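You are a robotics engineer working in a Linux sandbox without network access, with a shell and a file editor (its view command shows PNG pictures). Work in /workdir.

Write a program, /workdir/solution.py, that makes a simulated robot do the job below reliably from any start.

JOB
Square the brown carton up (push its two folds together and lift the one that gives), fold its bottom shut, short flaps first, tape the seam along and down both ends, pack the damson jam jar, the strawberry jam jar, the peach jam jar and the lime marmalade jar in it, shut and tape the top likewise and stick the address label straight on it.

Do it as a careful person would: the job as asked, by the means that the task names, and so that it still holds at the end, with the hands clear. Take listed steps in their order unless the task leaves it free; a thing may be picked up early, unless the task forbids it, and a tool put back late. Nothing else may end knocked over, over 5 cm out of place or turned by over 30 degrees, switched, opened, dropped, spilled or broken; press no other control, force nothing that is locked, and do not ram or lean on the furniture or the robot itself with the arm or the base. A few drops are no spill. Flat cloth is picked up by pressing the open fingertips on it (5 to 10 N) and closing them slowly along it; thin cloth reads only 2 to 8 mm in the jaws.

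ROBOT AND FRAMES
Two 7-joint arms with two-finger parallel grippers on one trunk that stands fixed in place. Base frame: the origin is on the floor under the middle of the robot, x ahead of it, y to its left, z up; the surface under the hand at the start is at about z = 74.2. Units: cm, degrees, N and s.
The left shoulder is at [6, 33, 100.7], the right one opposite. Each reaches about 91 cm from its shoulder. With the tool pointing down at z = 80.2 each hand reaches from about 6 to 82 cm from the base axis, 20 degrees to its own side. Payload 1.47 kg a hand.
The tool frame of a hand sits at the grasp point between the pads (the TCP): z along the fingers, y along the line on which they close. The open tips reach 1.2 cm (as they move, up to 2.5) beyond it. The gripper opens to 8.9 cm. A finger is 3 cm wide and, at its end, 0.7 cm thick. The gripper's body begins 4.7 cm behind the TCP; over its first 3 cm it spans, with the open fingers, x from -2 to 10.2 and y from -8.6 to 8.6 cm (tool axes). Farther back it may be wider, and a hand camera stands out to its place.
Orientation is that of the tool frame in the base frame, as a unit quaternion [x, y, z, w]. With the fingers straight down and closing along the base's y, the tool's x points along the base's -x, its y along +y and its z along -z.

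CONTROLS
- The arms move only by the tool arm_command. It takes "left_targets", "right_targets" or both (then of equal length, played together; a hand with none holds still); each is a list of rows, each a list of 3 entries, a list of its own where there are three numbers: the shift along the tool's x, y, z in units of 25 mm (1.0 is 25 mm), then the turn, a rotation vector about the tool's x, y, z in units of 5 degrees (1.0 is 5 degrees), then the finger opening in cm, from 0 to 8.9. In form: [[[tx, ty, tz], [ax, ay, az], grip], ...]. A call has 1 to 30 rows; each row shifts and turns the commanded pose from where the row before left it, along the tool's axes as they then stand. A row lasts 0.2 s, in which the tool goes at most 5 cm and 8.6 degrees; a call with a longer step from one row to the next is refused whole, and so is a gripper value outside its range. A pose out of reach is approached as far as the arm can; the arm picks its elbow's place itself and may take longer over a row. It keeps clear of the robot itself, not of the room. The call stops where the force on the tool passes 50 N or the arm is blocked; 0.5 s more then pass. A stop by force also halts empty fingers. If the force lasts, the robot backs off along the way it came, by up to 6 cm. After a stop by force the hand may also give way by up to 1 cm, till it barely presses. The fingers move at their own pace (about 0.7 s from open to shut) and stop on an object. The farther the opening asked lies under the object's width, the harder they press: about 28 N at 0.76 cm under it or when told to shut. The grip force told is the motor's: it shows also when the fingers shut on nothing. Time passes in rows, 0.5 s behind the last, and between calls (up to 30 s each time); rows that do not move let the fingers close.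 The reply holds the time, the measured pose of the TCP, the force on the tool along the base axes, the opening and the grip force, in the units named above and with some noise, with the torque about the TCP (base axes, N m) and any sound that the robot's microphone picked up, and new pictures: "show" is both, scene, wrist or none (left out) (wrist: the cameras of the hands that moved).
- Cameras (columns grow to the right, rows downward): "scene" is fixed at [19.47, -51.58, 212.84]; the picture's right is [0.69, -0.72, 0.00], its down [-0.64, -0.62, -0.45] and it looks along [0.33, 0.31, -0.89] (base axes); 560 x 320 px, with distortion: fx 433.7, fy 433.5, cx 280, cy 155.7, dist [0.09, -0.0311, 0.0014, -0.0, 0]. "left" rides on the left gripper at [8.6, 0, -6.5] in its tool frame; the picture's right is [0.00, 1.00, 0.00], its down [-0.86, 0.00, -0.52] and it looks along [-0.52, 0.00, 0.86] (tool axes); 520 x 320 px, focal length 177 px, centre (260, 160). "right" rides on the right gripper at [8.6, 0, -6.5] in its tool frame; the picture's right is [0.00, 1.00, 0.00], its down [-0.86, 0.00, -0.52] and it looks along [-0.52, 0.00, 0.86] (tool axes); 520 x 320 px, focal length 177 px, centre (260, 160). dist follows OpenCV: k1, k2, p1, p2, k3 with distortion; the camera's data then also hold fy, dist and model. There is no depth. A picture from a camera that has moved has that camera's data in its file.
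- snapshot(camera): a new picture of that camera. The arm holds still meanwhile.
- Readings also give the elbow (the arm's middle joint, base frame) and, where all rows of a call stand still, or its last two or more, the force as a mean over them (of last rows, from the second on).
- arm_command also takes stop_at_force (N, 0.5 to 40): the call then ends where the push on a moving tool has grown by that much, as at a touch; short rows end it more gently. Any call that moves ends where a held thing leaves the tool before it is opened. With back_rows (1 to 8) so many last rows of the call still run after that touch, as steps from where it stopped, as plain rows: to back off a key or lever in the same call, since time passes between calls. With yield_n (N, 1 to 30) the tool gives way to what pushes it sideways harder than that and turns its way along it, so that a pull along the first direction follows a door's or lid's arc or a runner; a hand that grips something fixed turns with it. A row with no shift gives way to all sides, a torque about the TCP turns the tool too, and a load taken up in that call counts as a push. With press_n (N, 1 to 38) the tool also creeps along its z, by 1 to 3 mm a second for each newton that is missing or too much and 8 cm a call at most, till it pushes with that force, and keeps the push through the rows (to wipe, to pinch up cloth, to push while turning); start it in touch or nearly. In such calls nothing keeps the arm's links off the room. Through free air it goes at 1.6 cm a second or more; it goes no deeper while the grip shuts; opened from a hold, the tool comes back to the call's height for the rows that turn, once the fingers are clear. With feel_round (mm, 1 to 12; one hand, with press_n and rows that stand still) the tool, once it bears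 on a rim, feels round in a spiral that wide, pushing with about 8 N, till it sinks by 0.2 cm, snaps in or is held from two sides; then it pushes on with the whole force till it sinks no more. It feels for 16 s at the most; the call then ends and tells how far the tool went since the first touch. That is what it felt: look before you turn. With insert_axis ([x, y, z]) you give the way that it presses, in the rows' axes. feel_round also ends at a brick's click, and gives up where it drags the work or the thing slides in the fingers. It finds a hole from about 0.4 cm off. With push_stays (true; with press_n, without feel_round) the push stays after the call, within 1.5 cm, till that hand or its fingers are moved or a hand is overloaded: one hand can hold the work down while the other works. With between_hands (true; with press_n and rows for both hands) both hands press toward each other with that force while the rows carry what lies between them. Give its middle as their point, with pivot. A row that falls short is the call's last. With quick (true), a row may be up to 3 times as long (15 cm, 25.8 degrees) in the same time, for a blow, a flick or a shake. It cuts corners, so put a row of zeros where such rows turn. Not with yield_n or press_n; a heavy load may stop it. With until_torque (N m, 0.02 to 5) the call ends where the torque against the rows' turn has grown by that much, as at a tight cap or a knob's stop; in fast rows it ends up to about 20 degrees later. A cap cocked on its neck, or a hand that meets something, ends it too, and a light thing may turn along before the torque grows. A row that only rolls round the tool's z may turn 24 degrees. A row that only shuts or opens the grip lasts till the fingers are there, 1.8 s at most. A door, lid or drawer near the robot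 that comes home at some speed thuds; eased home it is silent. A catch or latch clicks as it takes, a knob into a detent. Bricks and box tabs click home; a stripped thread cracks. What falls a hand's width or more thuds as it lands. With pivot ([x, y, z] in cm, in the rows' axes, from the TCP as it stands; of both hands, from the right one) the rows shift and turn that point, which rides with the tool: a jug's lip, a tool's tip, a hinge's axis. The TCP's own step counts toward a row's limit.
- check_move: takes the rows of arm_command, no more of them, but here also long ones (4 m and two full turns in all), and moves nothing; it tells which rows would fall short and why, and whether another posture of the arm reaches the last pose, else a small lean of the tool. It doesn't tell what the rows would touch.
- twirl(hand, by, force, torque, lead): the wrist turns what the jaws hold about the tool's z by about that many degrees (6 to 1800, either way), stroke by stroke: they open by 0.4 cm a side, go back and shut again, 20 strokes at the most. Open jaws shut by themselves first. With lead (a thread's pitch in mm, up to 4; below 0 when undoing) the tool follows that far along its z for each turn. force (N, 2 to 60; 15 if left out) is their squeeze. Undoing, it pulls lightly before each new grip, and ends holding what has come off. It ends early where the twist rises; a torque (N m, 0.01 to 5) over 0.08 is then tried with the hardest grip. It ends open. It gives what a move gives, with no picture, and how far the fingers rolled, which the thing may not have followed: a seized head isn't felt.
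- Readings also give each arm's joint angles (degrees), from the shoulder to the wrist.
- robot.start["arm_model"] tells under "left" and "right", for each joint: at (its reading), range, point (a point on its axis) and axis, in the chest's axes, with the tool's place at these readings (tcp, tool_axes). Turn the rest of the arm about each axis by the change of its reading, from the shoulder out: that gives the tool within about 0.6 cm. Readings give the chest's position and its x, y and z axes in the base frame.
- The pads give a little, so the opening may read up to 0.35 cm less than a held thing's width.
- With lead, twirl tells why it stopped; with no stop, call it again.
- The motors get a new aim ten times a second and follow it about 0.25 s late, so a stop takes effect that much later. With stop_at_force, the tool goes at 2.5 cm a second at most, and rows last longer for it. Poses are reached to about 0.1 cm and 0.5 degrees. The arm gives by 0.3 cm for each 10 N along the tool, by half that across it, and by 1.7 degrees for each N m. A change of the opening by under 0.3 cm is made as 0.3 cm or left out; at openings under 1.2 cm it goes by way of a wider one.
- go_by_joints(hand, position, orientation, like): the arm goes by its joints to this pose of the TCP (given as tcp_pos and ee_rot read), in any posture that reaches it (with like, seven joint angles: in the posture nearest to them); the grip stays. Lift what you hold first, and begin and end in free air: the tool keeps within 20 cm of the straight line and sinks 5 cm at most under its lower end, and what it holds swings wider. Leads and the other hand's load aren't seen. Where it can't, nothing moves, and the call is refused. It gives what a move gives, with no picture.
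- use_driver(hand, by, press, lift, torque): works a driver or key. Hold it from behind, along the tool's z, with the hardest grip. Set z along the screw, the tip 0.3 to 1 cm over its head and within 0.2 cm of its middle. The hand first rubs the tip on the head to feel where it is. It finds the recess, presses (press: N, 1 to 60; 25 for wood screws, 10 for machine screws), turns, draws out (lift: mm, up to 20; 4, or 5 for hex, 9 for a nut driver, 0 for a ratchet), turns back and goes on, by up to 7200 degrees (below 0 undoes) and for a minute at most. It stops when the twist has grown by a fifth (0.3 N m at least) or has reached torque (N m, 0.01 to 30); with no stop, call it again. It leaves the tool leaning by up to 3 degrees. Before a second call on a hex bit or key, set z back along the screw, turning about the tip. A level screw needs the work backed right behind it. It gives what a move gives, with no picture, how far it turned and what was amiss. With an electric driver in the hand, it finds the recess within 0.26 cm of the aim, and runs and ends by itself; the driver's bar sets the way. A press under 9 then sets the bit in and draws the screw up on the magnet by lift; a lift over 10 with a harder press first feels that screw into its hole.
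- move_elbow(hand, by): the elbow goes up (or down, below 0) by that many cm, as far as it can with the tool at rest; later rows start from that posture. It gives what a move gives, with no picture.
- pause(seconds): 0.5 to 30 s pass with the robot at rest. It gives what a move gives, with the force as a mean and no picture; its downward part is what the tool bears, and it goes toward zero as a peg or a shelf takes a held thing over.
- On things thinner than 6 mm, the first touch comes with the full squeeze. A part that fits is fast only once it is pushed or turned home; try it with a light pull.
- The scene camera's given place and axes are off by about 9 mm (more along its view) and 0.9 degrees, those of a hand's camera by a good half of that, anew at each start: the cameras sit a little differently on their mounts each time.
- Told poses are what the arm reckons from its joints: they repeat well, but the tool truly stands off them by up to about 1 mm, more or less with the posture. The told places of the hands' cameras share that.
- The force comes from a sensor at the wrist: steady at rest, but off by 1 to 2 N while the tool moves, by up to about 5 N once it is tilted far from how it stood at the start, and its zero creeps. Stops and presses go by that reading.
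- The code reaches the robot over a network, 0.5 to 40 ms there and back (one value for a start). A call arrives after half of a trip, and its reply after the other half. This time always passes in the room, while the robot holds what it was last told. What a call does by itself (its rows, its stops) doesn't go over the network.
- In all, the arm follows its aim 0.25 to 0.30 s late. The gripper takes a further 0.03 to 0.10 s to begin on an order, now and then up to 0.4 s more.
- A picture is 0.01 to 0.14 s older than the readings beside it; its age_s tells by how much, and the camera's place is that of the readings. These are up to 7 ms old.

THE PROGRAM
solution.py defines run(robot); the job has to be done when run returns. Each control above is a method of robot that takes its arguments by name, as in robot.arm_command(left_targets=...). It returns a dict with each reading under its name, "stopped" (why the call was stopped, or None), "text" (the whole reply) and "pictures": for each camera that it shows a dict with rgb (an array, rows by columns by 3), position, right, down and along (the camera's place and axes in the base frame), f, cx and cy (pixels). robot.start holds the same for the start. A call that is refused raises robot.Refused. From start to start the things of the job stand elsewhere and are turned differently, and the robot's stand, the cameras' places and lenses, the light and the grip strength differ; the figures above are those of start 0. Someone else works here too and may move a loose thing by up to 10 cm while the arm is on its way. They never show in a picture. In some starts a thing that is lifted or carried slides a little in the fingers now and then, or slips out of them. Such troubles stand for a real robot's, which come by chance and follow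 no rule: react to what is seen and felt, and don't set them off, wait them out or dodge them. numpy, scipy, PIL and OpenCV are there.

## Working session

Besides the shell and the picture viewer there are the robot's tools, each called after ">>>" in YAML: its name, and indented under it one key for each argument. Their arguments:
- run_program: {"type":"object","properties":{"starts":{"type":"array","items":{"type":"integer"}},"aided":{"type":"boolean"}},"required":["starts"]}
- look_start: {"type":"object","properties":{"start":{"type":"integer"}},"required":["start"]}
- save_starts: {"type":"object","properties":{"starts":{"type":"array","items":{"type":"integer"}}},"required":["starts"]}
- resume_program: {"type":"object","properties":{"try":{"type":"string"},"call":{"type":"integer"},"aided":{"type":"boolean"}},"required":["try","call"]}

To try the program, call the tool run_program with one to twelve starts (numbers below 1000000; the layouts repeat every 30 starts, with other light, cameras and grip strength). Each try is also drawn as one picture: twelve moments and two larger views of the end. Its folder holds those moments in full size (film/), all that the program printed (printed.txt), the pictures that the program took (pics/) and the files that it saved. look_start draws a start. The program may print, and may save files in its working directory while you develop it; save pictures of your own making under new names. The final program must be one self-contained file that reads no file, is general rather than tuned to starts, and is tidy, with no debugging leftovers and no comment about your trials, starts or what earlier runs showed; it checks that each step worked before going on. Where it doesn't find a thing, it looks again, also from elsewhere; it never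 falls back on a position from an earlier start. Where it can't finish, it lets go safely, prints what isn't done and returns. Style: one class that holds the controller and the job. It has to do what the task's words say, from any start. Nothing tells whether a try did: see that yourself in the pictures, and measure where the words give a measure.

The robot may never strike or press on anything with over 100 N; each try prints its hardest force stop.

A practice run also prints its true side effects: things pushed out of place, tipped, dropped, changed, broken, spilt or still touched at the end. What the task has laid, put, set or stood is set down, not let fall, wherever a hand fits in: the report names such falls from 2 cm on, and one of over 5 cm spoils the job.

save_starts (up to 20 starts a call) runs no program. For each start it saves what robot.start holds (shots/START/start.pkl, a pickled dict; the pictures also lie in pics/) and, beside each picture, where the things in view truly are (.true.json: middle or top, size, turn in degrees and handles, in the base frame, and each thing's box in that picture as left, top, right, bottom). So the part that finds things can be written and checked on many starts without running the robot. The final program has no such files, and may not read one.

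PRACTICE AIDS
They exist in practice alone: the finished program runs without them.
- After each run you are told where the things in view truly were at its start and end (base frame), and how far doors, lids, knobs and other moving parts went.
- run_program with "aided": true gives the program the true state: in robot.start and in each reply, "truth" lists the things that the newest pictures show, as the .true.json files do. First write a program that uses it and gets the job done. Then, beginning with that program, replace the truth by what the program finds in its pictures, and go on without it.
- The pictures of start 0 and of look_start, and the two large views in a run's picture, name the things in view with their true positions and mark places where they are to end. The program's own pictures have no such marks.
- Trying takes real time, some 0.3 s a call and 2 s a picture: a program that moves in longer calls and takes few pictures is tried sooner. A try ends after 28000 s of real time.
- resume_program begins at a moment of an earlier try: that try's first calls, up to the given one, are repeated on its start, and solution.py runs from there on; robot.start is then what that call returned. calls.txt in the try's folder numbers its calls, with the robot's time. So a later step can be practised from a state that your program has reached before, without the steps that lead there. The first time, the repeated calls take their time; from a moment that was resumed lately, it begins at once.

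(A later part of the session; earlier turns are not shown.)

```bash
cd /workdir && cat dev/p0_head.py dev/p0_shapes.py dev/p1_motion.py
```

```text
"""Square up a flat carton, tape its bottom, pack four jars, tape its top and stick the label on.

Units are cm, degrees and N in the robot's base frame. A pose is (TCP position, tool axes, finger opening).
The carton's frame: u runs along its length from its left end to its right end, v across it away from the
robot; s, t and h are distances along u, v and upward from the middle of its walls.
"""
import itertools
import re

import cv2
import numpy as np
from scipy.ndimage import binary_fill_holes
from scipy.optimize import least_squares
from scipy.spatial.transform import Rotation

X, Y, Z = np.eye(3)
HANDS = ('left', 'right')
SIDE = {'left': 1, 'right': -1}

# The robot.
SHOULDER = {'left': np.array([6, 33, 100.7]), 'right': np.array([6, -33, 100.7])}
CAMERA_PLACE, CAMERA_TILT = np.array([8.6, 0, -6.5]), -31
WRIST_LENGTH = 24.7
ARM_GIVE, WRIST_GIVE = 0.05, 2.8e-4  # cm for each N, and radians for each N cm
DOWN = np.diag([1.0, -1.0, -1.0])  # fingers down, camera on the far side
REST = {'left': np.array([38.0, 36, 112]), 'right': np.array([46.0, -36, 114])}
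ELBOW_UP = [0, -10, 0, 110, 0, 80, 0]
ELBOW_OUT = [-70, 35, 65, 115, 30, 55, -40]
ELBOW_WIDE = {'left': [-30, 70, 75, 120, 0, -40, -65], 'right': [-75, 65, 70, 130, 0, -5, -75]}

# The carton. Heights are from the middle of its walls.
HALF_LENGTH, HALF_WIDTH, FLAP, CARD = 10.0, 7.0, 7.0, 0.38
SHORT_HINGE, LONG_HINGE, LID = 4.2, 4.58, 4.96
FLAT_HALF_LENGTH = 17.2
ROLL = -70  # how far from upright the hands are rolled when they begin a quarter turn of the carton
MAT_TOP = 74.2
MIDDLE_HEIGHT = {'flat': 0.55, 'lying': 7.38, 'on flaps': 11.58, 'upright': 4.96}

# The tape gun, from the middle of its outline: along it toward the roller, and across it toward the roll.
GUN_GRIP, GUN_ROLLER, GUN_ROLL = np.array([-5.2, -1.74, 0.25]), np.array([14.1, -5.0, 0]), np.array([4.1, 0.95, 0])
GUN_HEIGHT, GUN_LEAN, GUN_SAG, ROLLER_RADIUS, EDGE_RADIUS = 76.9, 42, 46.5, 1.2, 1.55

JARS = ('damson jam jar', 'strawberry jam jar', 'peach jam jar', 'lime marmalade jar')
JAR_RADIUS, JAR_HEIGHT, JAR_GRIP_HEIGHT, TABLE_TOP = 2.5, 6.2, 4.7, 74.0
JAR_SLOTS = ((-3.9, 2.9, 22), (3.9, 2.9, 22), (-3.9, -2.9, 0), (3.9, -2.9, 0))  # s, t, and the hand's tilt
LABEL_HALF_SIZE, LABEL_HEIGHT = np.array([5.7, 4.6, 0]), 81.5
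MAT_HALF_SIZE = np.array([16, 22, 0])

# Ranges of hue, each with a range of saturation and a least brightness.
COLOURS = {'card': [(17, 50, 0.24, 1, 0.1), (28, 68, 0.12, 1, 0.93)], 'mat': [(122, 190, 0.2, 1, 0.12)],
           'red': [(-15, 15, 0.45, 1, 0.12)], 'grey': [(0, 360, 0, 0.24, 0.12)],
           'damson jam jar': [(255, 335, 0.33, 1, 0.12)], 'strawberry jam jar': [(-15, 13, 0.45, 1, 0.12)],
           'peach jam jar': [(14, 27, 0.42, 1, 0.3), (27, 42, 0.6, 1, 0.45)],
           'lime marmalade jar': [(58, 120, 0.33, 1, 0.12)]}


def sin(degrees):
    return np.sin(np.radians(degrees))


def cos(degrees):
    return np.cos(np.radians(degrees))


def unit(vector):
    return np.asarray(vector, float) / np.linalg.norm(vector)


def heading(degrees):
    return np.array([cos(degrees), sin(degrees), 0.0])


def bearing(vector):
    return np.degrees(np.arctan2(vector[1], vector[0]))


def turned(axis, degrees):
    return cv2.Rodrigues(unit(axis) * np.radians(degrees))[0]


def turn_vector(matrix):
    return np.degrees(cv2.Rodrigues(matrix)[0].ravel())


def tool_axes(fingers, camera):
    """Tool axes with the fingers along one direction and the camera's side toward another."""
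    z = unit(fingers)
    x = unit(camera - z * (camera @ z))
    return np.column_stack([x, np.cross(z, x), z])


def leaning(toward, tilt, camera):
    """Tool axes with the fingers down and the wrist leaning toward a level direction."""
    return tool_axes(-sin(tilt) * unit(toward) - cos(tilt) * Z, camera)


def finger_reach(opening):
    """How far the fingertips stand beyond the TCP."""
    return 1.2 + 1.3 * np.sqrt(max(0.0, 1 - (opening / 8.9) ** 2.2))


def by_tips(tips, axes, opening=0.0):
    return tips - finger_reach(opening) * axes[:, 2], axes, opening


def moved(pose, shift):
    return (pose[0] + shift, *pose[1:])


def swing_and_twist(hand, axes):
    """Tool axes as a swing of the fingers from straight down and a twist about them, within the wrist's range."""
    across = np.cross(-Z, axes[:, 2])
    size = np.linalg.norm(across)
    swing = across / size * np.arctan2(size, -axes[2, 2]) if size > 1e-9 else np.zeros(3)
    rest = DOWN @ cv2.Rodrigues(swing)[0].T @ axes
    twist = bearing(rest[:, 0])
    return swing, twist + 360 * SIDE[hand] * (twist * SIDE[hand] < -172)


def reach_left_over(hand, pose):
    """How much farther the arm could stretch at this pose."""
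    arm = pose[0] - WRIST_LENGTH * pose[1][:, 2] - SHOULDER[hand]
    along = unit(arm) @ pose[1][:, 2]
    return np.sqrt(64.9 ** 2 - (7.6 * along) ** 2) + 7.6 * np.sqrt(1 - along ** 2) - np.linalg.norm(arm)



# A solid is a set of points that stands for its convex hull, and a shape is a list of solids.

def block(middle, half, axes=np.eye(3)):
    return middle + (np.array(list(itertools.product((-1, 1), repeat=3))) * half) @ axes.T


def drum(middle, radius, half_height):
    return np.array([middle + radius * heading(a) + z * Z for a in range(0, 360, 10) for z in (-half_height, half_height)])


def placed(shape, place, axes):
    return [place + solid @ axes.T for solid in shape]


def carton_shape(stance, skew=0.0, splay=(0, 0), bottom_shut=False, top_shut=False):
    """The carton about its middle. Its end walls are `skew` out of square; `splay` is how far its long top flaps lean out."""
    if stance == 'flat':
        return [block(-0.1 * Z, [FLAT_HALF_LENGTH, LONG_HINGE + FLAP, 0.45])]
    s, t = HALF_LENGTH + CARD / 2, HALF_WIDTH + CARD / 2
    shape = []
    for side in (-1, 1):
        shape += [block(side * t * Y, [s + CARD / 2, CARD / 2, LONG_HINGE]), block(side * s * X, [CARD / 2, t, LONG_HINGE])]
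    for end, shut in ((1, top_shut), (-1, bottom_shut)):
        if shut:
            shape.append(block(end * (LID - CARD / 2) * Z, [HALF_LENGTH, t + CARD / 2, CARD / 2]))
        for side in () if shut else (-1, 1):
            lean = splay[max(side, 0)] * (end > 0)
            flap = end * cos(lean) * Z + side * sin(lean) * Y
            shape += [block(side * t * Y + end * LONG_HINGE * Z + FLAP / 2 * flap, [HALF_LENGTH, CARD / 2, FLAP / 2],
                            np.column_stack([X, np.cross(flap, X), flap])),
                      block(side * s * X + end * (SHORT_HINGE + FLAP / 2) * Z, [CARD / 2, HALF_WIDTH, FLAP / 2])]
    turn = turned(X, {'upright': 0, 'lying': 90, 'on flaps': 180}[stance])
    return placed(shape, np.zeros(3), turn @ np.column_stack([X, sin(skew) * X + cos(skew) * Y, Z]))


def gun_shape():
    """The red parts of the tape gun: the core of its roll and its handle."""
    return [drum(GUN_ROLL + 2.6 * Z, 3.7, 0.05), block([-9.2, GUN_GRIP[1], GUN_GRIP[2]], [6.1, 1.05, 1.4])]


def hand_shape(opening):
    """The two fingers, their links, and then the rest of the hand."""
    return ([block([0, side * (opening / 2 + 0.8), finger_reach(opening) - 3], [1.9, 1.3, 3.5]) for side in (-1, 1)]
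            + [block([0, side * (opening / 4 + 4), -4.5], [2.2, 2.6, 2.2]) for side in (-1, 1)]
            + [block([0, 0, -16], [5, 6, 11.5]), block([8, 0, -7.5], [3, 5, 2.5])])


def hand_outline(opening):
    """Points on the outside of a hand and its wrist."""
    tip, links = finger_reach(opening), 5 + 3.6 * opening / 8.9
    parts = [((-1.5, 1.5), (opening / 2 + 0.7,), (tip,)), ((-1.5, 1.5), (opening / 2 + 1.2,), (tip - 3,)),
             ((-1.8, 1.8), (links,), (-4.3, -6)), ((-2.3, 2.3), (0, 2.6, 5.2), (-4.7,)), ((-6,), (2,), (-9, -12)),
             ((-3.8, 0, 3.8), (0, 4), (-9, -12, -15)), ((7, 10.2), (0, 2.3, 4.5), (-5.5, -9)),
             ((-4.8, 0, 4.8), (0, 4.5), (-18, -21, -24, -27))]
    return np.array([(x, side * y, z) for part in parts for x, y, z in itertools.product(*part) for side in (-1, 1)])


def project(view, points):
    local = (points - view['place']) @ view['axes']
    return view['centre'] + view['f'] * local[..., :2] / np.maximum(local[..., 2:], 0.5)


def rays(view, pixels):
    return np.insert((pixels - view['centre']) / view['f'], 2, 1, axis=-1) @ view['axes'].T


def on_level(view, pixels, height):
    """Where the rays through some pixels meet a level plane."""
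    along = rays(view, pixels)
    return view['place'] + along * (height - view['place'][2]) / np.minimum(along[..., 2:], -1e-3)


def drawn(view, shape):
    """How much of each pixel a shape covers."""
    rows, columns = view['hsv'].shape[:2]
    canvas = np.zeros((2 * rows, 2 * columns), np.uint8)
    for solid in shape:
        if ((solid - view['place']) @ view['axes'][:, 2]).max() > 1:
            cv2.fillConvexPoly(canvas, cv2.convexHull(np.int32(32 * project(view, solid) - 8)), 255, shift=4)
    return cv2.resize(canvas, (columns, rows), interpolation=cv2.INTER_AREA).astype(np.float32) / 255


def coloured(view, colour):
    hue, saturation, value = cv2.split(view['hsv'])
    return np.any([((hue - first) % 360 < last - first) & (palest <= saturation) & (saturation <= deepest) & (value > least)
                   for first, last, palest, deepest, least in COLOURS[colour]], axis=0)


def grown(mask, pixels):
    return cv2.dilate(mask.astype(np.uint8), np.ones((2 * pixels + 1,) * 2, np.uint8)) > 0


def patches(mask, least):
    """The pixels of each connected patch of a mask, the largest first."""
    _, labels, stats, _ = cv2.connectedComponentsWithStats(grown(~grown(~mask, 1), 1).astype(np.uint8))
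    order = [index for index in 1 + np.argsort(-stats[1:, 4]) if stats[index, 4] >= least]
    return [np.argwhere(labels == index)[:, ::-1] + 0.5 for index in order]


def corrected(view, error):
    """A view with its camera shifted along, and turned about, its own axes."""
    return {**view, 'place': view['place'] + view['axes'] @ error[:3],
            'axes': view['axes'] @ cv2.Rodrigues(np.radians(error[3:]))[0]}


def mount_errors(views):
    """How the hands' cameras must sit on their mounts for the rays to the same spots in different views to meet."""
    def gaps(one, other, pixels, other_pixels):
        base = unit(other['place'] - one['place'])
        a, b = (along / np.linalg.norm(along, axis=1, keepdims=True) for along in (rays(one, pixels), rays(other, other_pixels)))
        across_a, across_b = np.cross(base, a), np.cross(base, b)
        return one['f'] * (across_a * b).sum(1) / np.sqrt((across_a ** 2 + across_b ** 2).sum(1))

    def misfit(errors):
        true = [corrected(view, errors[:6] if view['hand'] == 'left' else errors[6:]) for view in views]
        return np.concatenate([gaps(true[i], true[j], a, b) for i, j, a, b in pairs] + [0.5 * errors])

    finder, pairs = cv2.SIFT_create(contrastThreshold=0.01, enable_precise_upscale=True), []
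    spots = [finder.detectAndCompute(np.uint8(255 * view['rgb'].mean(2)), np.uint8(view['clear'])) for view in views]
    for i, j in itertools.combinations(range(len(views)), 2):
        alike = [spots[i][0][best.queryIdx].pt + spots[j][0][best.trainIdx].pt
                 for best, second in cv2.BFMatcher().knnMatch(spots[i][1], spots[j][1], k=2)
                 if best.distance < 0.75 * second.distance]
        if len(alike) >= 8 and np.linalg.norm(views[i]['place'] - views[j]['place']) > 5:
            a, b = np.hsplit(np.array(alike) + 0.5, 2)
            near = abs(gaps(views[i], views[j], a, b)) < 8
            pairs.append((i, j, a[near], b[near]))
    errors = np.zeros(12)
    for scale in (2, 0.3):
        errors = least_squares(misfit, errors, loss='cauchy', f_scale=scale).x
    return {'left': errors[:6], 'right': errors[6:]}


def fit(targets, model, guess, spread, blurs=(12, 5, 2)):
    """The values with which a model's outlines lie best on what pictures show, and how well they agree (0 to 1).

    A target is (pixels that show the thing, pixels that count); the model gives a drawing for each target.
    `spread` says how far the values may be from the guess, in cm or degrees.
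    """
    def misfit(values, blur):
        parts = [cv2.resize((drawing - seen) * counts, None, fx=1.5 / blur, fy=1.5 / blur, interpolation=cv2.INTER_AREA)
                 for drawing, (seen, counts) in zip(model(values), targets)]
        parts = [cv2.GaussianBlur(part, (0, 0), 1.5).ravel() for part in parts]
        return np.r_[np.concatenate(parts) * np.sqrt(blur), (values - guess) / spread]

    best = np.array(guess, float)
    for blur in blurs:
        steps = np.eye(len(best)) * 0.2 * np.sqrt(blur)
        for _ in range(6):
            slopes = np.column_stack([(misfit(best + step, blur) - misfit(best - step, blur)) / (2 * step.max())
                                      for step in steps])
            change = np.linalg.lstsq(slopes, -misfit(best, blur), rcond=None)[0]
            best += change
            if np.abs(change).max() < 0.02 * blur:
                break
    both = either = 0
    for drawing, (seen, counts) in zip(model(best), targets):
        inside = drawing > 0.5
        near = grown(inside, 1 + int(0.1 * np.sqrt(inside.sum()))) & counts
        both += (inside & seen & counts).sum()
        either += max(((inside | seen) & near).sum(), 0.4 * inside.sum(), 30)
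    return best, both / either



class Trouble(Exception):
    """A step did not work."""


class Refusal(Trouble):
    """The robot refused a call."""


class Slipped(Trouble):
    """What a hand carried has left it."""


class CartonPacker:
    def __init__(self, robot):
        self.robot = robot
        self.reading = dict(robot.start)
        self.aim = {hand: (*self.pose(hand), 0.0 if self.reading[hand + '_finger_force'] > 10
                           else min(8.9, self.opening(hand))) for hand in HANDS}
        self.camera_error = {hand: np.zeros(6) for hand in HANDS}
        self.white = {hand: np.ones(3, np.float32) for hand in HANDS}
        self.held = self.mat = self.label = self.gun = self.gun_home = self.roller = self.gun_axes = None
        self.middle, self.u, self.v, self.stance, self.skew, self.splay = np.zeros(3), -Y, X, 'flat', 0, np.zeros(2)
        self.bottom_shut = self.top_shut = False
        self.jars, self.packed, self.sounds = {}, {}, ''

    # ---------------------------------------------------------------- readings and motion

    def call(self, control, **arguments):
        try:
            reply = getattr(self.robot, control)(**arguments)
        except self.robot.Refused as refusal:
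            raise Refusal(f'the robot refused a move ({refusal})') from None
        self.reading.update(reply)
        self.sounds += reply.get('heard') or ''
        return reply

    def pose(self, hand):
        return (np.array(self.reading[hand + '_tcp_pos'], float),
                Rotation.from_quat(self.reading[hand + '_ee_rot']).as_matrix())

    def opening(self, hand):
        return self.reading[hand + '_gripper_width']

    def force(self, hand):
        return np.array(self.reading[hand + '_contact_force'], float)

    def tips(self, hand):
        position, axes = self.pose(hand)
        return position + finger_reach(min(8.9, self.opening(hand))) * axes[:, 2]

    def path(self, ways, step, turn, rows, on):
        """The poses, row by row, that take each hand through its waypoints."""
        paths = {hand: [self.aim[hand] if on else (*self.pose(hand), self.aim[hand][2])] for hand in ways}
        for index in range(max(map(len, ways.values()))):
            legs, count = {}, rows
            for hand, way in ways.items():
                start, given = paths[hand][-1], (*way[min(index, len(way) - 1)], None, None)
                end = [old if new is None else new for old, new in zip(start, given)]
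                (swing0, twist0), (swing1, twist1) = (swing_and_twist(hand, pose[1]) for pose in (start, end))
                degrees = np.degrees(np.linalg.norm(swing1 - swing0)) + abs(twist1 - twist0)
                if degrees < 40:
                    degrees = 1.05 * np.linalg.norm(turn_vector(start[1].T @ end[1]))
                count = max(count, int(np.ceil(max(np.linalg.norm(end[0] - start[0]) / step, degrees / turn))))
                legs[hand] = np.r_[start[0], swing0, twist0], np.r_[end[0], swing1, twist1], end[2]
            for hand, (first, last, opening) in legs.items():
                for row in np.linspace(first, last, count + 1)[1:]:
                    paths[hand].append((row[:3], cv2.Rodrigues(row[3:6])[0] @ DOWN @ turned(Z, row[6]), opening))
        return paths

    @staticmethod
    def rows_of(path):
        return [[(axes.T @ (end - start) / 2.5).tolist(), (turn_vector(axes.T @ end_axes) / 5).tolist(), float(opening)]
                for (start, axes, _), (end, end_axes, opening) in zip(path, path[1:])]

    def move(self, left=None, right=None, step=4.5, turn=8.4, rows=1, hold=0, on=False, **options):
        """Take the hands through poses; a part left out or None stays. Tells whether they got there untouched.

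        The way starts from the measured pose, or with `on` from the last aim, which keeps a push as it is.
        """
        ways = {hand: way if isinstance(way, list) else [way]
                for hand, way in zip(HANDS, (left, right)) if way is not None}
        paths = {hand: path + path[-1:] * hold for hand, path in self.path(ways, step, turn, rows, on).items()}
        while min(map(len, paths.values())) > 1:
            parts = {hand: path[:31] for hand, path in paths.items()}
            reply = self.call('arm_command', **{hand + '_targets': self.rows_of(part) for hand, part in parts.items()},
                              **options)
            stop, short = reply['stopped'] or '', 'out of reach' in reply['text']
            self.aim.update({hand: part[-1] for hand, part in parts.items()})
            for hand in HANDS if stop else parts if short or 'press_n' in options else ():
                self.aim[hand] = (*self.pose(hand), self.aim[hand][2])
            self.check_hold()
            self.need(not short, 'a hand could not reach its place')
            if 'left the tool' in stop:
                row = int(re.search(r'row (\d+)', stop).group(1))
                paths = self.path({hand: path[row:] for hand, path in paths.items()}, step, turn, 1, False)
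            elif stop:
                self.need('stop_at_force' in options, 'a hand met something in its way')
                return False
            else:
                paths = {hand: path[30:] for hand, path in paths.items()}
        return True

    def shift(self, hand, by, **options):
        start = self.aim[hand] if options.get('on') else self.pose(hand)
        return self.move(**{hand: (start[0] + by,)}, **options)

    def grip(self, hand, opening):
        self.move(**{hand: (None, None, opening)}, on=True)
        return self.opening(hand)

    def bear(self, hand, push, free, travel=2.0):
        """Feel ahead till the hand pushes with a force and nothing sideways, by the reading `free` of no touch."""
        start, size = self.aim[hand][0], np.linalg.norm(push)
        for _ in range(14):
            felt, fingers = free - self.force(hand), self.aim[hand][1][:, 2]
            missing = push - felt
            if np.linalg.norm(missing) < max(1.0, 0.15 * size):
                return True
            if np.linalg.norm(self.pose(hand)[0] - start) > travel:
                break
            step = 0.06 * missing - 0.035 * fingers * (fingers @ missing)
            if felt @ push < size:
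                step = 0.4 * push / size
            self.shift(hand, step / max(1, np.linalg.norm(step) / 0.7), step=0.5, hold=1, on=True)
        return felt @ push > 0.6 * size ** 2

    def go(self, hand, pose, like):
        """Take a hand through free air to a pose, in the arm's posture that is nearest to some joint angles."""
        for share in (0.3, 0.5, 1, 1):
            try:
                reply = self.call('go_by_joints', hand=hand, position=pose[0].tolist(), like=like,
                                  orientation=Rotation.from_matrix(pose[1]).as_quat().tolist())
            except Refusal:
                way = self.path({hand: [pose[:2]]}, 4.5, 8.4, 1, False)[hand]
                self.move(**{hand: way[round(share * (len(way) - 1))]})
                continue
            self.aim[hand] = (*self.pose(hand), self.aim[hand][2])
            self.check_hold()
            self.need(not reply['stopped'], 'a hand met something in its way')
            return

    def carries(self, hand):
        return self.held[1] if self.held and self.held[0] == hand else None

    def check_hold(self):
        """Notice when the fingers have shut on nothing, although they should carry a thing."""
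        if self.held and self.opening(self.held[0]) < 1:
            name, self.held = self.held[1], None
            raise Slipped(f'the {name} slipped out of the fingers')

    def rest(self, hand):
        self.go(hand, (REST[hand], DOWN), ELBOW_UP)

    def need(self, condition, trouble):
        if not condition:
            raise Trouble(trouble)

    def mark(self, tag, *values):
        pass
```

```bash
cd /workdir && cat dev/p2_vision.py
```

```text
    # ---------------------------------------------------------------- seeing

    def view(self, hand, picture=None):
        """A hand camera's picture with its true place, and with the pixels that no hand or arm hides."""
        picture = picture or self.call('snapshot', camera=hand)['pictures'][hand]
        rgb = cv2.GaussianBlur(picture['rgb'].astype(np.float32) / 255, (0, 0), 0.7)
        view = corrected({'hand': hand, 'rgb': rgb, 'hsv': cv2.cvtColor(rgb * self.white[hand], cv2.COLOR_RGB2HSV), 'f': picture['f'],
                          'place': np.array(picture['position']), 'centre': np.array([picture['cx'], picture['cy']]),
                          'axes': np.column_stack([picture[axis] for axis in ('right', 'down', 'along')])},
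                         self.camera_error[hand])
        other = HANDS[hand == 'left']
        position, axes = self.pose(other)
        forearm = np.vstack([block(joint, 6) for joint in (position - WRIST_LENGTH * axes[:, 2],
                                                           np.array(self.reading[other + '_elbow']))])
        hidden = (placed(hand_shape(min(8.9, self.opening(hand)))[:4], *self.pose(hand))
                  + placed(hand_shape(min(8.9, self.opening(other))), position, axes) + [forearm])
        if self.carries(hand) in JARS:
            hidden += placed([drum(1.5 * Z, 3.2, 4)], *self.pose(hand))
        return {**view, 'clear': drawn(view, hidden) == 0}

    @staticmethod
    def camera_at(hand, target, offset, down=-X):
        """The pose of an open hand whose camera sees a target well clear of the fingers, from as near an offset as it can."""
        place = target + offset
        while True:
            axes = tool_axes(target - place, down) @ turned(Y, 15 + CAMERA_TILT) @ turned(Z, 180)
            pose = place - axes @ CAMERA_PLACE, axes, 8.9
            spare = reach_left_over(hand, pose)
            if 2.5 < spare < 42:
                return pose
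            place = place + unit(SHOULDER[hand] + 10 * Z - place) * (1 if spare < 20 else -1)

    def look(self, hand, target, offset, down=-X):
        self.move(**{hand: self.camera_at(hand, target, offset, down)[:2 if self.carries(hand) else 3]})
        return self.view(hand)

    def survey(self):
        """Look over the table from several places: find the mat and the jars, and calibrate the hands' cameras."""
        views = [self.view(hand, self.robot.start['pictures'][hand]) for hand in HANDS]
        for hand in HANDS:
            self.rest(hand)
        for target in ([62, -22, MAT_TOP], [55, -40, MAT_TOP], [55, 0, MAT_TOP]):
            views.append(self.look('right', np.array(target), [-3, 0, 48]))
            self.mat = self.fit_mat(views[-1])
            if self.mat is not None:
                break
        self.need(self.mat is not None, 'the packing mat is not to be seen')
        overview, targets = len(views) - 1, {'left': self.mat + 33 * Y, 'right': self.mat - 17 * Y}
        for offset, twist in (((-5, 4, 29), 60), ((-24, 5, 27), -5), ((-7, 0, 40), -10)):
            for hand, target in targets.items():
                self.go(hand, self.camera_at(hand, target, np.multiply(offset, [1, SIDE[hand], 1]),
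                                             -heading(SIDE[hand] * twist)), ELBOW_UP)
            views += [self.view(hand) for hand in HANDS]
        views = self.calibrated(views)
        self.mat = self.fit_mat(views[overview])
        self.mark('mat', self.mat)
        self.set_carton(self.mat, -Y, 'flat')
        self.gun = self.fit_gun(views[-1])
        for view in views[-4::2]:
            self.note_jars(view)
            self.label = self.fit_label(view, LABEL_HEIGHT) or self.label
        self.rest('left')

    def calibrated(self, views):
        """Set the cameras' errors and tints from the first views, and give these views as they truly are."""
        self.camera_error = mount_errors(views)
        self.mark('calibrated', *self.camera_error.values())
        for view in views[-2:]:
            table = view['clear'] & (drawn(view, [block(self.mat, [16, 45, 0])]) > 0) & coloured(view, 'grey')
            tint = np.median(view['rgb'][table & (view['hsv'][..., 2] < 0.95)], axis=0)
            self.white[view['hand']] = tint.mean() / tint
        return [{**corrected(view, self.camera_error[view['hand']]),
                 'hsv': cv2.cvtColor(view['rgb'] * self.white[view['hand']], cv2.COLOR_RGB2HSV)} for view in views]

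    @staticmethod
    def fit_mat(view):
        """The middle of the green mat; or None."""
        green = [on_level(view, patch, MAT_TOP) for patch in patches(coloured(view, 'mat'), 300)]
        if not green or len(green[0]) < 1000:
            return None
        points = np.vstack([part for part in green if np.linalg.norm(part.mean(0) - green[0].mean(0)) < 45])
        covered = grown(coloured(view, 'card') | coloured(view, 'red'), 2)
        values, _ = fit([(coloured(view, 'mat'), view['clear'] & ~covered)],
                        lambda values: [drawn(view, [block(np.r_[values, MAT_TOP], MAT_HALF_SIZE)])],
                        np.percentile(points[:, :2], [0.5, 99.5], axis=0).mean(0), [5, 5])
        return np.r_[values, MAT_TOP]

    def on_table(self, point):
        return abs(point[0] - self.mat[0]) < 19 and -45 < point[1] - self.mat[1] < 56

    def fit_carton(self, view):
        """The carton's middle, direction, skew and splay in a picture, starting from where it should be; or None."""
        def outline(values):
            shape = carton_shape(self.stance, values[3], values[4:], self.bottom_shut, self.top_shut)
            return [drawn(view, placed(shape, np.r_[values[:2], self.middle[2]], turned(Z, values[2])))]

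        card, counts = coloured(view, 'card'), view['clear']
        if self.bottom_shut:
            card = binary_fill_holes(card)
        if self.gun:
            counts = counts & (drawn(view, placed([drum(GUN_ROLL, 6, 3)], self.gun[0], turned(Z, self.gun[1]))) == 0)
        card = grown(~grown(~card, 2), 2)
        guesses = [np.r_[self.middle[:2], bearing(self.u), 0, self.splay]]
        for patch in patches(card & counts, 1500)[:3]:
            points = on_level(view, patch, self.middle[2] + (0 if self.stance == 'flat' else LID))
            place, size, angle = cv2.minAreaRect(points[:, :2].astype(np.float32))
            turn = (angle + 90 * (size[1] > size[0]) - bearing(self.u) + 90) % 180 - 90
            if self.on_table(place):
                guesses += [np.r_[place, bearing(self.u) + more, 0, self.splay] for more in (turn, 0)]
        spread = np.r_[9, 9, 30, 0.3 if self.bottom_shut or self.stance == 'lying' else 10, 0.1 + self.splay / 3]
        for guess in guesses:
            values, agreement = fit([(card, counts)], outline, guess, spread)
            self.mark('carton fit', values, agreement)
            if agreement > 0.88 and self.on_table(values):
                return values
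        return None

    def find_carton(self, beside_left=False):
        """Look where the carton stands. Gives the view."""
        offset = {'flat': -2 * X + 32 * Z, 'lying': -17 * X + 27 * Z, 'on flaps': -3 * X + 35 * Z,
                  'upright': -1 * X + 41 * Z}[self.stance]
        if beside_left:
            offset = 8 * self.u - 4 * self.v + 28 * Z
        for aside in (0, 0, 8 * Z - 6 * X, 8 * Z - 10 * Y):
            view = self.look('right', self.middle, offset + aside)
            before, values = self.middle, self.fit_carton(view)
            if values is not None:
                self.set_carton(values, heading(values[2]), self.stance)
                self.skew = values[3]
                if np.linalg.norm(self.middle - before) < 6:
                    return view
        self.need(False, 'the carton is not to be seen as it should stand')

    def fit_gun(self, view):
        """The middle and the direction of the tape gun where it lies; or None."""
        def outline(values):
            return [drawn(view, placed(gun_shape(), np.r_[values[:2], GUN_HEIGHT], turned(Z, values[2])))]

        red = coloured(view, 'red')
        parts = [on_level(view, patch, GUN_HEIGHT + 2).mean(0) for patch in patches(red, 150)[:5]]
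        found = []
        for core, handle in itertools.permutations(parts, 2):
            if 10 < np.linalg.norm(core - handle) < 16 and self.on_table(core):
                yaw = bearing(core - handle) - 11
                guess = np.r_[(core - turned(Z, yaw) @ GUN_ROLL)[:2], yaw]
                found.append(fit([(red, view['clear'])], outline, guess, [3, 3, 20], (5, 2)))
        values, agreement = max(found, key=lambda one: one[1], default=(None, 0))
        self.mark('gun fit', values, agreement)
        return (np.r_[values[:2], GUN_HEIGHT], values[2]) if agreement > 0.7 else None

    def find_gun(self):
        place = self.gun[0] if self.gun else self.mat - 32 * Y
        for offset in ([-6, 0, 32], [-6, 0, 32], [-10, 0, 45], [-10, 15, 45], [-10, -15, 45]):
            found = self.fit_gun(self.look('right', place, offset))
            if found and np.linalg.norm(found[0] - place) < 6:
                self.gun = found
                return
            place = found[0] if found else place
        self.need(False, 'the tape gun is not to be seen')

    def find_gun_in_hand(self):
        """Look how the gun hangs between the fingers, and so where its roller is. Tells whether it is well held."""
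        view, (position, axes) = self.view('right'), self.pose('right')

        def in_hand(sag, along, deeper):
            turn = turned(Y, -sag) @ DOWN
            return turn @ ([along, 0, deeper] - GUN_GRIP), turn

        def outline(values):
            return [drawn(view, placed(placed(gun_shape()[:1], *in_hand(*values)), position, axes))]

        counts = view['clear'] & ~grown(drawn(view, placed(placed(gun_shape()[1:], *in_hand(GUN_SAG, 0, 0)), position, axes)) > 0, 8)
        values, agreement = fit([(coloured(view, 'red'), counts)], outline, [GUN_SAG, 0, 0], [10, 2, 0.3])
        self.mark('gun in hand', values, agreement)
        place, turn = in_hand(*values)
        self.gun_axes, self.roller = turn @ DOWN, place + turn @ GUN_ROLLER
        return agreement > 0.8 and abs(values[0] - GUN_SAG) < 10 and abs(values[1]) < 2.5

    def fit_jar(self, view, name, foot=TABLE_TOP):
        """The middle of a jar that stands upright; or None."""
        def outline(values):
            return [drawn(view, [drum(np.r_[values, foot + JAR_HEIGHT / 2], JAR_RADIUS - 0.1, JAR_HEIGHT / 2)])]

        seen, found = coloured(view, name), []
        for patch in patches(seen & view['clear'], 60)[:6]:
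            guess = on_level(view, patch, foot + 0.7 * JAR_HEIGHT).mean(0)
            if not self.on_table(guess) or (foot == TABLE_TOP and guess[1] < self.mat[1] + 8):
                continue
            lid = drawn(view, [drum(np.r_[guess[:2], foot + JAR_HEIGHT], JAR_RADIUS + 0.6, 0)]) > 0
            paper = (outline(guess[:2])[0] > 0) & ~lid & ~seen
            found.append(fit([(seen, view['clear'] & ~paper)], outline, guess[:2], [2, 2], (5, 2)))
        values, agreement = max(found, key=lambda one: one[1], default=(None, 0))
        self.mark('fit ' + name, values, agreement)
        return np.r_[values, foot + JAR_HEIGHT / 2] if agreement > 0.6 else None

    def note_jars(self, view):
        for name in JARS:
            place = None if name in self.packed else self.fit_jar(view, name)
            if place is not None:
                self.jars[name] = place

    def look_into_carton(self):
        """Find the open carton, and note where in it (s, t) the jars are."""
        view, lids = self.find_carton(), JAR_HEIGHT - SHORT_HINGE
        inside = drawn(view, [block(self.at(0, 0, lids), [HALF_LENGTH, HALF_WIDTH, 0], turned(Z, bearing(self.u)))]) > 0.5
        self.packed = {}
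        for name in JARS:
            for patch in patches(coloured(view, name) & inside & view['clear'], 90)[:1]:
                self.packed[name] = [self.u, self.v] @ (on_level(view, patch, self.middle[2] + lids).mean(0) - self.middle)
                self.jars.pop(name, None)
        self.mark('packed', *self.packed.values(), 0)

    def fit_label(self, view, height):
        """The middle and the direction of the label, found by its red stripe; or None."""
        def outline(values):
            return [drawn(view, [block(np.r_[values[:2], height], LABEL_HALF_SIZE, turned(Z, values[2]))])]

        red, found = coloured(view, 'red'), []
        for patch in patches(grown(red, 2), 80)[:8]:
            points = on_level(view, patch, height)[:, :2]
            place, (variances, directions) = points.mean(0), np.linalg.eigh(np.cov(points.T))
            width, length = np.sqrt(12 * variances)
            if self.on_table(place) and 5 < length < 11 and width < 3.5:
                guess = np.r_[place, (bearing(directions[:, 0]) + 90) % 180 - 90]
                value = view['hsv'][..., 2]
                paper = coloured(view, 'grey') & (value > 0.62 * np.percentile(value[outline(guess)[0] > 0], 80))
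                printed = drawn(view, [block(np.r_[place, height], LABEL_HALF_SIZE - [1.2, 0.8, 0], turned(Z, guess[2]))])
                found.append(fit([(paper | (printed > 0), view['clear'])], outline, guess, [1.5, 1.5, 6], (3, 1.5)))
        values, agreement = max(found, key=lambda one: one[1], default=(None, 0))
        self.mark('label fit', values, agreement)
        return (np.r_[values[:2], height], values[2]) if agreement > 0.7 else None
```

```bash
cd /workdir && cat dev/p3_box.py
```

```text
    # ---------------------------------------------------------------- places

    def at(self, s, t, h):
        return self.middle + s * self.u + t * self.v + h * Z

    def set_carton(self, place, u, state):
        self.middle = np.array([place[0], place[1], MAT_TOP + MIDDLE_HEIGHT[state]])
        self.u, self.v, self.stance = u, np.cross(Z, u), state

    def room_for(self, pose, touching):
        """How far a hand at this pose stays from the things on the table, but for the one that it is to touch."""
        def gap(middle, half, yaw=0):
            beyond = abs((points - middle) @ turned(Z, yaw)) - half
            return (np.linalg.norm(np.maximum(beyond, 0), axis=1) + np.minimum(beyond.max(1), 0)).min()

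        points = pose[0] + hand_outline(pose[2]) @ pose[1].T
        gaps = {'leaflets': gap(self.mat + [33, 0, 10], [15, 80, 10]),
                'carton': gap(self.at(0, 0, 3.3), [10.4, 7.4 + FLAP * sin(self.splay.max()), 8.3], bearing(self.u))}
        if self.gun:
            gaps['tape gun'] = gap(self.gun[0], [15.3, 6.3, 2.9], self.gun[1])
        if self.label:
            gaps['feeder'] = gap(self.label[0] + 1.4 * heading(self.label[1]) - 4 * Z, [7.3, 6, 4.2], self.label[1])
        for name, place in self.jars.items():
            apart = np.linalg.norm((points - place)[:, :2], axis=1) - JAR_RADIUS
            gaps[name] = np.maximum(apart, points[:, 2] - place[2] - JAR_HEIGHT / 2).min()
        return min(size for name, size in gaps.items() if name != touching)

    def best_on_mat(self, merit):
        return max((self.mat + [x, y, 0] for x in range(-8, 5) for y in range(-5, 8)), key=merit)

    def turning_place(self):
        """Where both hands have reach and room at the carton's ends all through a turn."""
        def merit(place):
            poses = [item for roll, height in ((ROLL, 8.9), (ROLL + 90, 7.4))
                     for item in self.clamping(place + height * Z, -Y, roll, 12).items()]
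            spare = [min(reach_left_over(hand, pose) - 1.5, self.room_for(pose, 'carton'), 2) for hand, pose in poses]
            return min(spare) + 0.1 * sum(spare) - 0.03 * (place[0] - 57) ** 2 - 0.004 * (place[1] - self.mat[1]) ** 2

        return self.best_on_mat(merit)

    def working_place(self):
        """Place and direction of the carton that suit the left hand's hold and the right hand's pass with the gun."""
        def merit(place):
            left, right = (np.linalg.norm((place - SHOULDER[hand])[:2]) for hand in HANDS)
            jars = min((np.linalg.norm((place - jar)[:2]) for jar in self.jars.values()), default=30)
            return -(max(0, left - 77) ** 2 + 2 * (right - 55.5) ** 2 + 2 * max(0, 25 - jars) ** 2
                     + 0.05 * (place[1] - self.mat[1]) ** 2 + 30 * (place[0] < self.mat[0] - 7))

        place = self.best_on_mat(merit)
        return place, heading(bearing(place - SHOULDER['right']) - 53)

    # ---------------------------------------------------------------- squaring up and turning

    def lay_out(self):
        """Slide the flat carton, under two fingertips, to where both hands can get at its folds."""
        goal = np.array([np.clip(57, self.mat[0] - 7, self.mat[0] - 1), self.mat[1] - 3.7, self.middle[2]])
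        for _ in range(4):
            if np.linalg.norm(self.middle - goal) < 1.3 and abs(bearing(self.v)) < 3:
                return
            touch = by_tips(self.at(0, 0, 0), leaning(X, 0, self.v), 7)
            self.move(right=[moved(touch, 12 * Z), moved(touch, 2 * Z)])
            self.move(right=moved(touch, -Z), stop_at_force=4)
            self.move(right=(np.r_[goal[:2], self.pose('right')[0][2]], DOWN), step=1, turn=3, press_n=6)
            self.shift('right', 6 * Z)
            self.mark('dragged')
            self.set_carton(goal, -Y, 'flat')
            self.find_carton()
        self.need(np.linalg.norm(self.middle - goal) < 3, 'the flat carton would not slide into place')

    def square_up(self):
        """Push the folds together, lift the right one, and fold the walls over till they stay square."""
        u, v = self.u, self.v

        back = np.interp(np.linalg.norm((self.middle - SHOULDER['left'])[:2]), [76, 90], [0, 25])

        def left_axes(tilt):
            return turned(u, back * np.interp(tilt, [8, 40], [1, 0.6])) @ leaning(-u, tilt, v)

        def squeeze(force, rows, lift=0.0):
            self.move(left=(None,), right=(self.pose('right')[0] + lift * Z,), rows=rows, press_n=force,
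                      between_hands=True)
            return np.linalg.norm(self.tips('left') - self.tips('right'))

        start = {hand: by_tips(self.at(-SIDE[hand] * (FLAT_HALF_LENGTH + 1.7), 0, 0.9), axes)
                 for hand, axes in (('left', left_axes(8)), ('right', leaning(-u, 3, v)))}
        self.move(**{hand: [moved(pose, 14 * Z), pose] for hand, pose in start.items()})
        for hand in HANDS:
            self.shift(hand, -3 * Z, stop_at_force=3)
            self.shift(hand, 0.1 * Z)
        self.mark('floor')
        squeeze(12, 8)
        flat = squeeze(12, 4, lift=1)
        self.mark('flat')
        squeeze(22, 5)
        for force, lift in ((22, 3), (28, 0), (33, 0), (38, 0), (38, 1)):
            gave = squeeze(force, 8, lift) < flat - 0.3
            self.mark('lifted')
            if gave:
                break
        self.need(gave, 'no fold of the carton gave')
        squeeze(7, 8)
        self.mark('eased')
        stop = self.tips('left')
        hinge = stop + (2 * HALF_LENGTH + 0.9) * u
        hinge[2] = MAT_TOP + CARD
        first = np.degrees(np.arcsin((self.tips('right')[2] + 0.75 - hinge[2]) / (2 * HALF_WIDTH)))

        def slide(angle):
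            return u * np.interp(angle, [25, 70], [0, 7])

        def on_fold(angle, off=0.0):
            axes = leaning(u, np.interp(angle, [20, 60, 85, 135], [-3, 10, 5, -30]), v)
            fold = hinge + slide(angle) + (2 * HALF_WIDTH + off) * (cos(angle) * u + sin(angle) * Z)
            return by_tips(fold + 0.95 * axes[:, 1] + np.interp(angle, [20, 50], [0.75, 1.4]) * axes[:, 2], axes)

        angles = np.linspace(first, 86, 13)[1:]
        self.move(left=[by_tips(stop + slide(a), left_axes(np.interp(a, [35, 85], [8, 40]))) for a in angles],
                  right=[on_fold(a) for a in angles])
        self.mark('arc')
        self.move(left=[(self.pose('left')[0] - 3 * u + 14 * Z,), (self.pose('left')[0] - 14 * u + 24 * Z,)])
        self.move(right=[on_fold(a) for a in np.linspace(90, 131, 11)], on=True)
        self.mark('over')
        self.call('pause', seconds=8)
        way = [on_fold(*step) for step in ((126, 0.6), (122, 1), (118, 1.4), (114, 1.8), (110, 2.4), (106, 3.2))]
        self.move(right=way + [moved(way[-1], 3 * u + 10 * Z)], on=True)
        self.mark('released')
        self.set_carton(hinge + slide(90) - (HALF_LENGTH + 1.5) * u, u, 'lying')
        self.find_carton()

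    @staticmethod
    def clamping(point, u, roll, gap):
        """Both hands' shut fingers on the carton's ends, `gap` from a point between them and rolled about u."""
        v = np.cross(Z, u)
        out, poses = cos(roll) * Z + sin(roll) * v, {}
        for hand in HANDS:
            axes = tool_axes(SIDE[hand] * cos(40) * u - sin(40) * out, cos(roll) * v - sin(roll) * Z)
            pad = 0.7 * axes[:, 1] * np.sign(axes[:, 1] @ out)
            poses[hand] = by_tips(point - SIDE[hand] * gap * u - pad, axes)
        return poses

    def turn_carton(self, hold, state, carry):
        """Take the carton between the hands and turn it a quarter, its near side going up.

        `hold` is the (t, h) of the points on its ends, and `carry` how high they are carried.
        """
        def both(poses, **options):
            return self.move(**{hand: [pose[hand] for pose in poses] for hand in HANDS}, **options)

        clamp, point, u, half = self.clamping, self.at(0, *hold), self.u, HALF_LENGTH + CARD
        for hand, pose in clamp(point + 28 * Z, u, ROLL, half + 8).items():
            self.go(hand, pose, ELBOW_WIDE[hand])
        both([clamp(point + 9 * Z, u, ROLL, half + 3), clamp(point, u, ROLL, half + 2)])
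        both([clamp(point, u, ROLL, half + 0.3)], step=0.6)
        self.move(left=(None,), right=(None,), rows=8, press_n=10, between_hands=True)
        self.mark('clamped')
        slack = [self.pose(hand)[0] - pose[0] for hand, pose in clamp(point, u, ROLL, half).items()]
        point, half = point + (slack[0] + slack[1]) / 2, half + (slack[1] - slack[0]) @ u / 2
        self.set_carton(self.turning_place(), -Y, state)
        end = self.at(0, hold[1], -hold[0])
        way = [clamp(np.r_[(point + (end - point) * f)[:2], MAT_TOP + carry], unit(u + (self.u - u) * f), 90 * f + ROLL, half)
               for f in np.linspace(0, 1, 13)]
        both(way, step=2, press_n=10, between_hands=True)
        self.mark('turned')
        both([clamp(end + 0.3 * Z, self.u, ROLL + 90, half)], step=2, press_n=10, between_hands=True)
        both([clamp(end - 0.4 * Z, self.u, ROLL + 90, half)], step=0.3)
        self.mark('down')
        both([clamp(end, self.u, ROLL + 90, half + 1.6)], step=0.8)
        both([clamp(end + 16 * Z - 5 * X, self.u, 0, half + 4)])
        for hand in HANDS:
            self.rest(hand)

    def swivel(self):
        """Drag the open carton by its near long flap to the working place."""
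        place, u = self.working_place()
        start, first = self.middle, self.u

        def on_flap(f, lift, opening):
            along = unit(first + (u - first) * f)
            middle = np.r_[(start + (place - start) * f)[:2], start[2]]
            tips = middle - (HALF_WIDTH + CARD / 2) * np.cross(Z, along) + (7.6 + lift) * Z
            return by_tips(tips, leaning(X, 0, along))[:2] + (opening,)

        self.move(right=[on_flap(0, 9, 4), on_flap(0, 0, 4)])
        self.grip('right', 0)
        self.mark('pinched')
        self.move(right=[on_flap(f, 0, 0) for f in np.linspace(0, 1, 9)], step=1.5, turn=5)
        self.grip('right', 4)
        self.shift('right', 9 * Z)
        self.set_carton(place, u, self.stance)
        self.find_carton()

    def swivel_shut(self):
        """Drag the shut carton to the turning place, each hand pressing on one end of its lid."""
        start, first, place = self.middle, self.u, self.turning_place()

        def on_lid(hand, f, height):
            u = unit(first + (-Y - first) * f)
            middle = np.r_[(start + (place - start) * f)[:2], start[2]]
            v = np.cross(Z, u)
            axes = leaning(-u, 40, v) if hand == 'left' else leaning(-v, 25, v)
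            return by_tips(middle - SIDE[hand] * 7 * u + (LID + height) * Z, axes)

        self.move(**{hand: [on_lid(hand, 0, 12), on_lid(hand, 0, 1.6)] for hand in HANDS}, hold=2)
        height = {}
        for hand in HANDS:
            self.need(self.bear(hand, -6 * Z, self.force(hand)), 'a hand missed the lid of the carton')
            height[hand] = self.aim[hand][0][2] - on_lid(hand, 0, 0)[0][2]
        self.mark('on lid')
        self.move(**{hand: [on_lid(hand, f, height[hand]) for f in np.linspace(0, 1, 9)] for hand in HANDS},
                  step=1.2, turn=4, on=True)
        self.mark('swivelled')
        self.move(**{hand: on_lid(hand, 1, 10) for hand in HANDS})
        self.rest('left')
        self.set_carton(place, -Y, self.stance)

    # ---------------------------------------------------------------- flaps

    @staticmethod
    def against_flap(hinge, out, axes, angle, radius):
        """Shut fingers on a flap that stands `angle` from upright, to fold it away from the side `out`."""
        along, face = cos(angle) * Z - sin(angle) * out, cos(angle) * out + sin(angle) * Z
        flat = np.degrees(np.arctan2(-axes[2, 2], -axes[:, 2] @ out))
        radius = min(5.6, radius + 1.5 * (1 - cos(angle - flat)) * np.sign(flat - angle))
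        return by_tips(hinge + radius * along + face * (CARD + 1.5 * abs(face @ axes[:, 0]) + 0.7 * abs(face @ axes[:, 1])),
                       axes)

    def pinching_flap(self, angle, opening, back=0.0, s=-7, slant=60):
        """The left hand on the far long flap, which leans in by an angle; the fingers slant toward its right end."""
        along, face = cos(angle) * Z - sin(angle) * self.v, cos(angle) * self.v + sin(angle) * Z
        axes = tool_axes(sin(slant) * self.u - cos(slant) * along, along)
        tips = self.at(s, HALF_WIDTH, LONG_HINGE) + CARD / 2 * face + 4.9 * along
        return by_tips(tips - back * axes[:, 2], axes)[:2] + (opening,)

    def pinch_far_flap(self, pose):
        self.move(left=pose, step=2)
        self.need(0.2 < self.grip('left', 0) < 0.7, 'the left hand missed the far flap')
        self.mark('pinched')

    def fold_short_flaps(self, over):
        """Fold both short flaps in at once, and so far that they stay low when let go."""
        u = self.u
        back = np.interp(np.linalg.norm((self.middle - SHOULDER['right'])[:2]), [55, 61, 66], [5, 16, 24])
        axes = {'left': leaning(-u, 40, u), 'right': leaning(-self.v, back, u)}

        def way(hand, angles):
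            hinge = self.at(-SIDE[hand] * HALF_LENGTH, 5 * sin(back) * (hand == 'right'), SHORT_HINGE)
            return [self.against_flap(hinge, -SIDE[hand] * u, axes[hand], angle, 4.6) for angle in angles]

        self.move(**{hand: [moved(way(hand, [-18])[0], 5.5 * Z)] + way(hand, [-18]) for hand in HANDS})
        self.mark('short ready')
        self.move(**{hand: way(hand, np.linspace(0, over, 9)) for hand in HANDS}, step=1.2)
        self.mark('short over')
        self.call('pause', seconds=20)
        self.move(**{hand: way(hand, over - np.arange(15, 61, 15)) for hand in HANDS}, step=1.5, on=True)
        self.move(left=(self.pose('left')[0] + 10 * Z - 8 * u + 6 * self.v,), right=(self.pose('right')[0] + 6 * Z,))
        self.mark('short released')

    def fold_long_flaps(self):
        """Fold the long flaps over the short ones; the left hand ends holding all four down."""
        u, v, (near, far) = self.u, self.v, self.splay

        def on_short_flaps(height, opening):
            return by_tips(self.at(0, -2.4, LONG_HINGE + height), leaning(u, 0, -v), opening)

        def on_near_flap(s, angle):
            return self.against_flap(self.at(s, -HALF_WIDTH, LONG_HINGE), -v, leaning(-v, 25, -v), angle, 4.9)

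        def on_long_flaps(angle):
            axes = leaning(-u, 50, Z)
            t, h = HALF_WIDTH - 5.2 * sin(angle) + CARD * cos(angle), LONG_HINGE + 5.2 * cos(angle) + CARD * sin(angle)
            return by_tips(self.at(-6, 0, h) + 1.5 * axes[:, 0], axes, min(8.9, 2 * t))

        ready = self.pinching_flap(-far, 4, back=7)
        self.move(left=[moved(ready, 5 * Z), ready], right=[on_short_flaps(10, 8.9), on_short_flaps(4.5, 8.9)])
        self.move(right=[on_short_flaps(3, 8.9), on_short_flaps(1.5, 8.2), on_short_flaps(-0.4, 7.6)], step=1)
        self.mark('shorts held')
        self.pinch_far_flap(self.pinching_flap(-far, 4))
        self.move(left=[self.pinching_flap(angle, 0) for angle in np.linspace(-far, 56, 9)[1:]], turn=5)
        self.mark('far flap')
        self.move(right=on_short_flaps(2, 7.6), step=1)
        ready = on_near_flap(-2, -20 - near)
        self.move(right=[on_short_flaps(10, 7.6), moved(ready, 9 * Z - 2.5 * v), moved(ready, -2.5 * v), ready])
        self.mark('near ready')
        self.move(right=[on_near_flap(-2, angle) for angle in np.arange(75, -near - 1, -15)[::-1]], step=1.2)
        self.mark('near flap')
        self.move(right=[on_near_flap(-2, angle) for angle in (60, 45, 25)]
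                  + [on_near_flap(4.5, angle) for angle in (25, 45, 60, 75, 90, 96)], step=1.5, on=True)
        self.mark('near held')
        self.move(left=[self.pinching_flap(angle, 0) for angle in (48, 40, 30)], turn=5, on=True)
        self.grip('left', 2.5)
        self.move(left=self.pinching_flap(30, 2.5, back=6), step=2)
        self.move(left=[moved(on_long_flaps(20), 4 * Z), on_long_flaps(20)])
        free = self.force('left')
        self.mark('over')
        self.move(left=[on_long_flaps(angle) for angle in (30, 45, 60, 75, 90, 93)], step=0.6, hold=2)
        self.mark('hold')
        self.shift('right', 12 * Z - 10 * v)
        self.bear('left', -18 * Z, free)
        self.mark('shut')

    def splay_long_flaps(self):
        """Bend both long flaps outward at once, to make room for the gripper."""
        def on_near_flap(angle):
            hinge = self.at(0, -HALF_WIDTH - CARD, LONG_HINGE)
            return self.against_flap(hinge, self.v, leaning(-self.v, 8, -self.v), angle, 4.9)

        def on_far_flap(angle, opening, back=0.0):
            return self.pinching_flap(-0.9 * angle, opening, back, s=-4, slant=40)

        def bend(angles, **options):
            self.move(left=[on_far_flap(angle, 0) for angle in angles], right=[on_near_flap(angle) for angle in angles],
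                      step=1.3, turn=5, **options)

        self.move(left=[on_far_flap(0, 4, 12), on_far_flap(0, 4, 5)],
                  right=[moved(on_near_flap(-14), 6 * Z), on_near_flap(-14)])
        self.pinch_far_flap(on_far_flap(0, 4))
        bend(np.linspace(0, 70, 7))
        self.mark('splayed')
        self.call('pause', seconds=6)
        bend((55, 40, 25), on=True)
        self.splay = np.array([33.0, 28.0])
        self.grip('left', 3)
        self.move(left=[on_far_flap(25, 3, 5), on_far_flap(25, 3, 14)],
                  right=[on_near_flap(5), moved(on_near_flap(5), 10 * Z)])
        self.rest('left')
```

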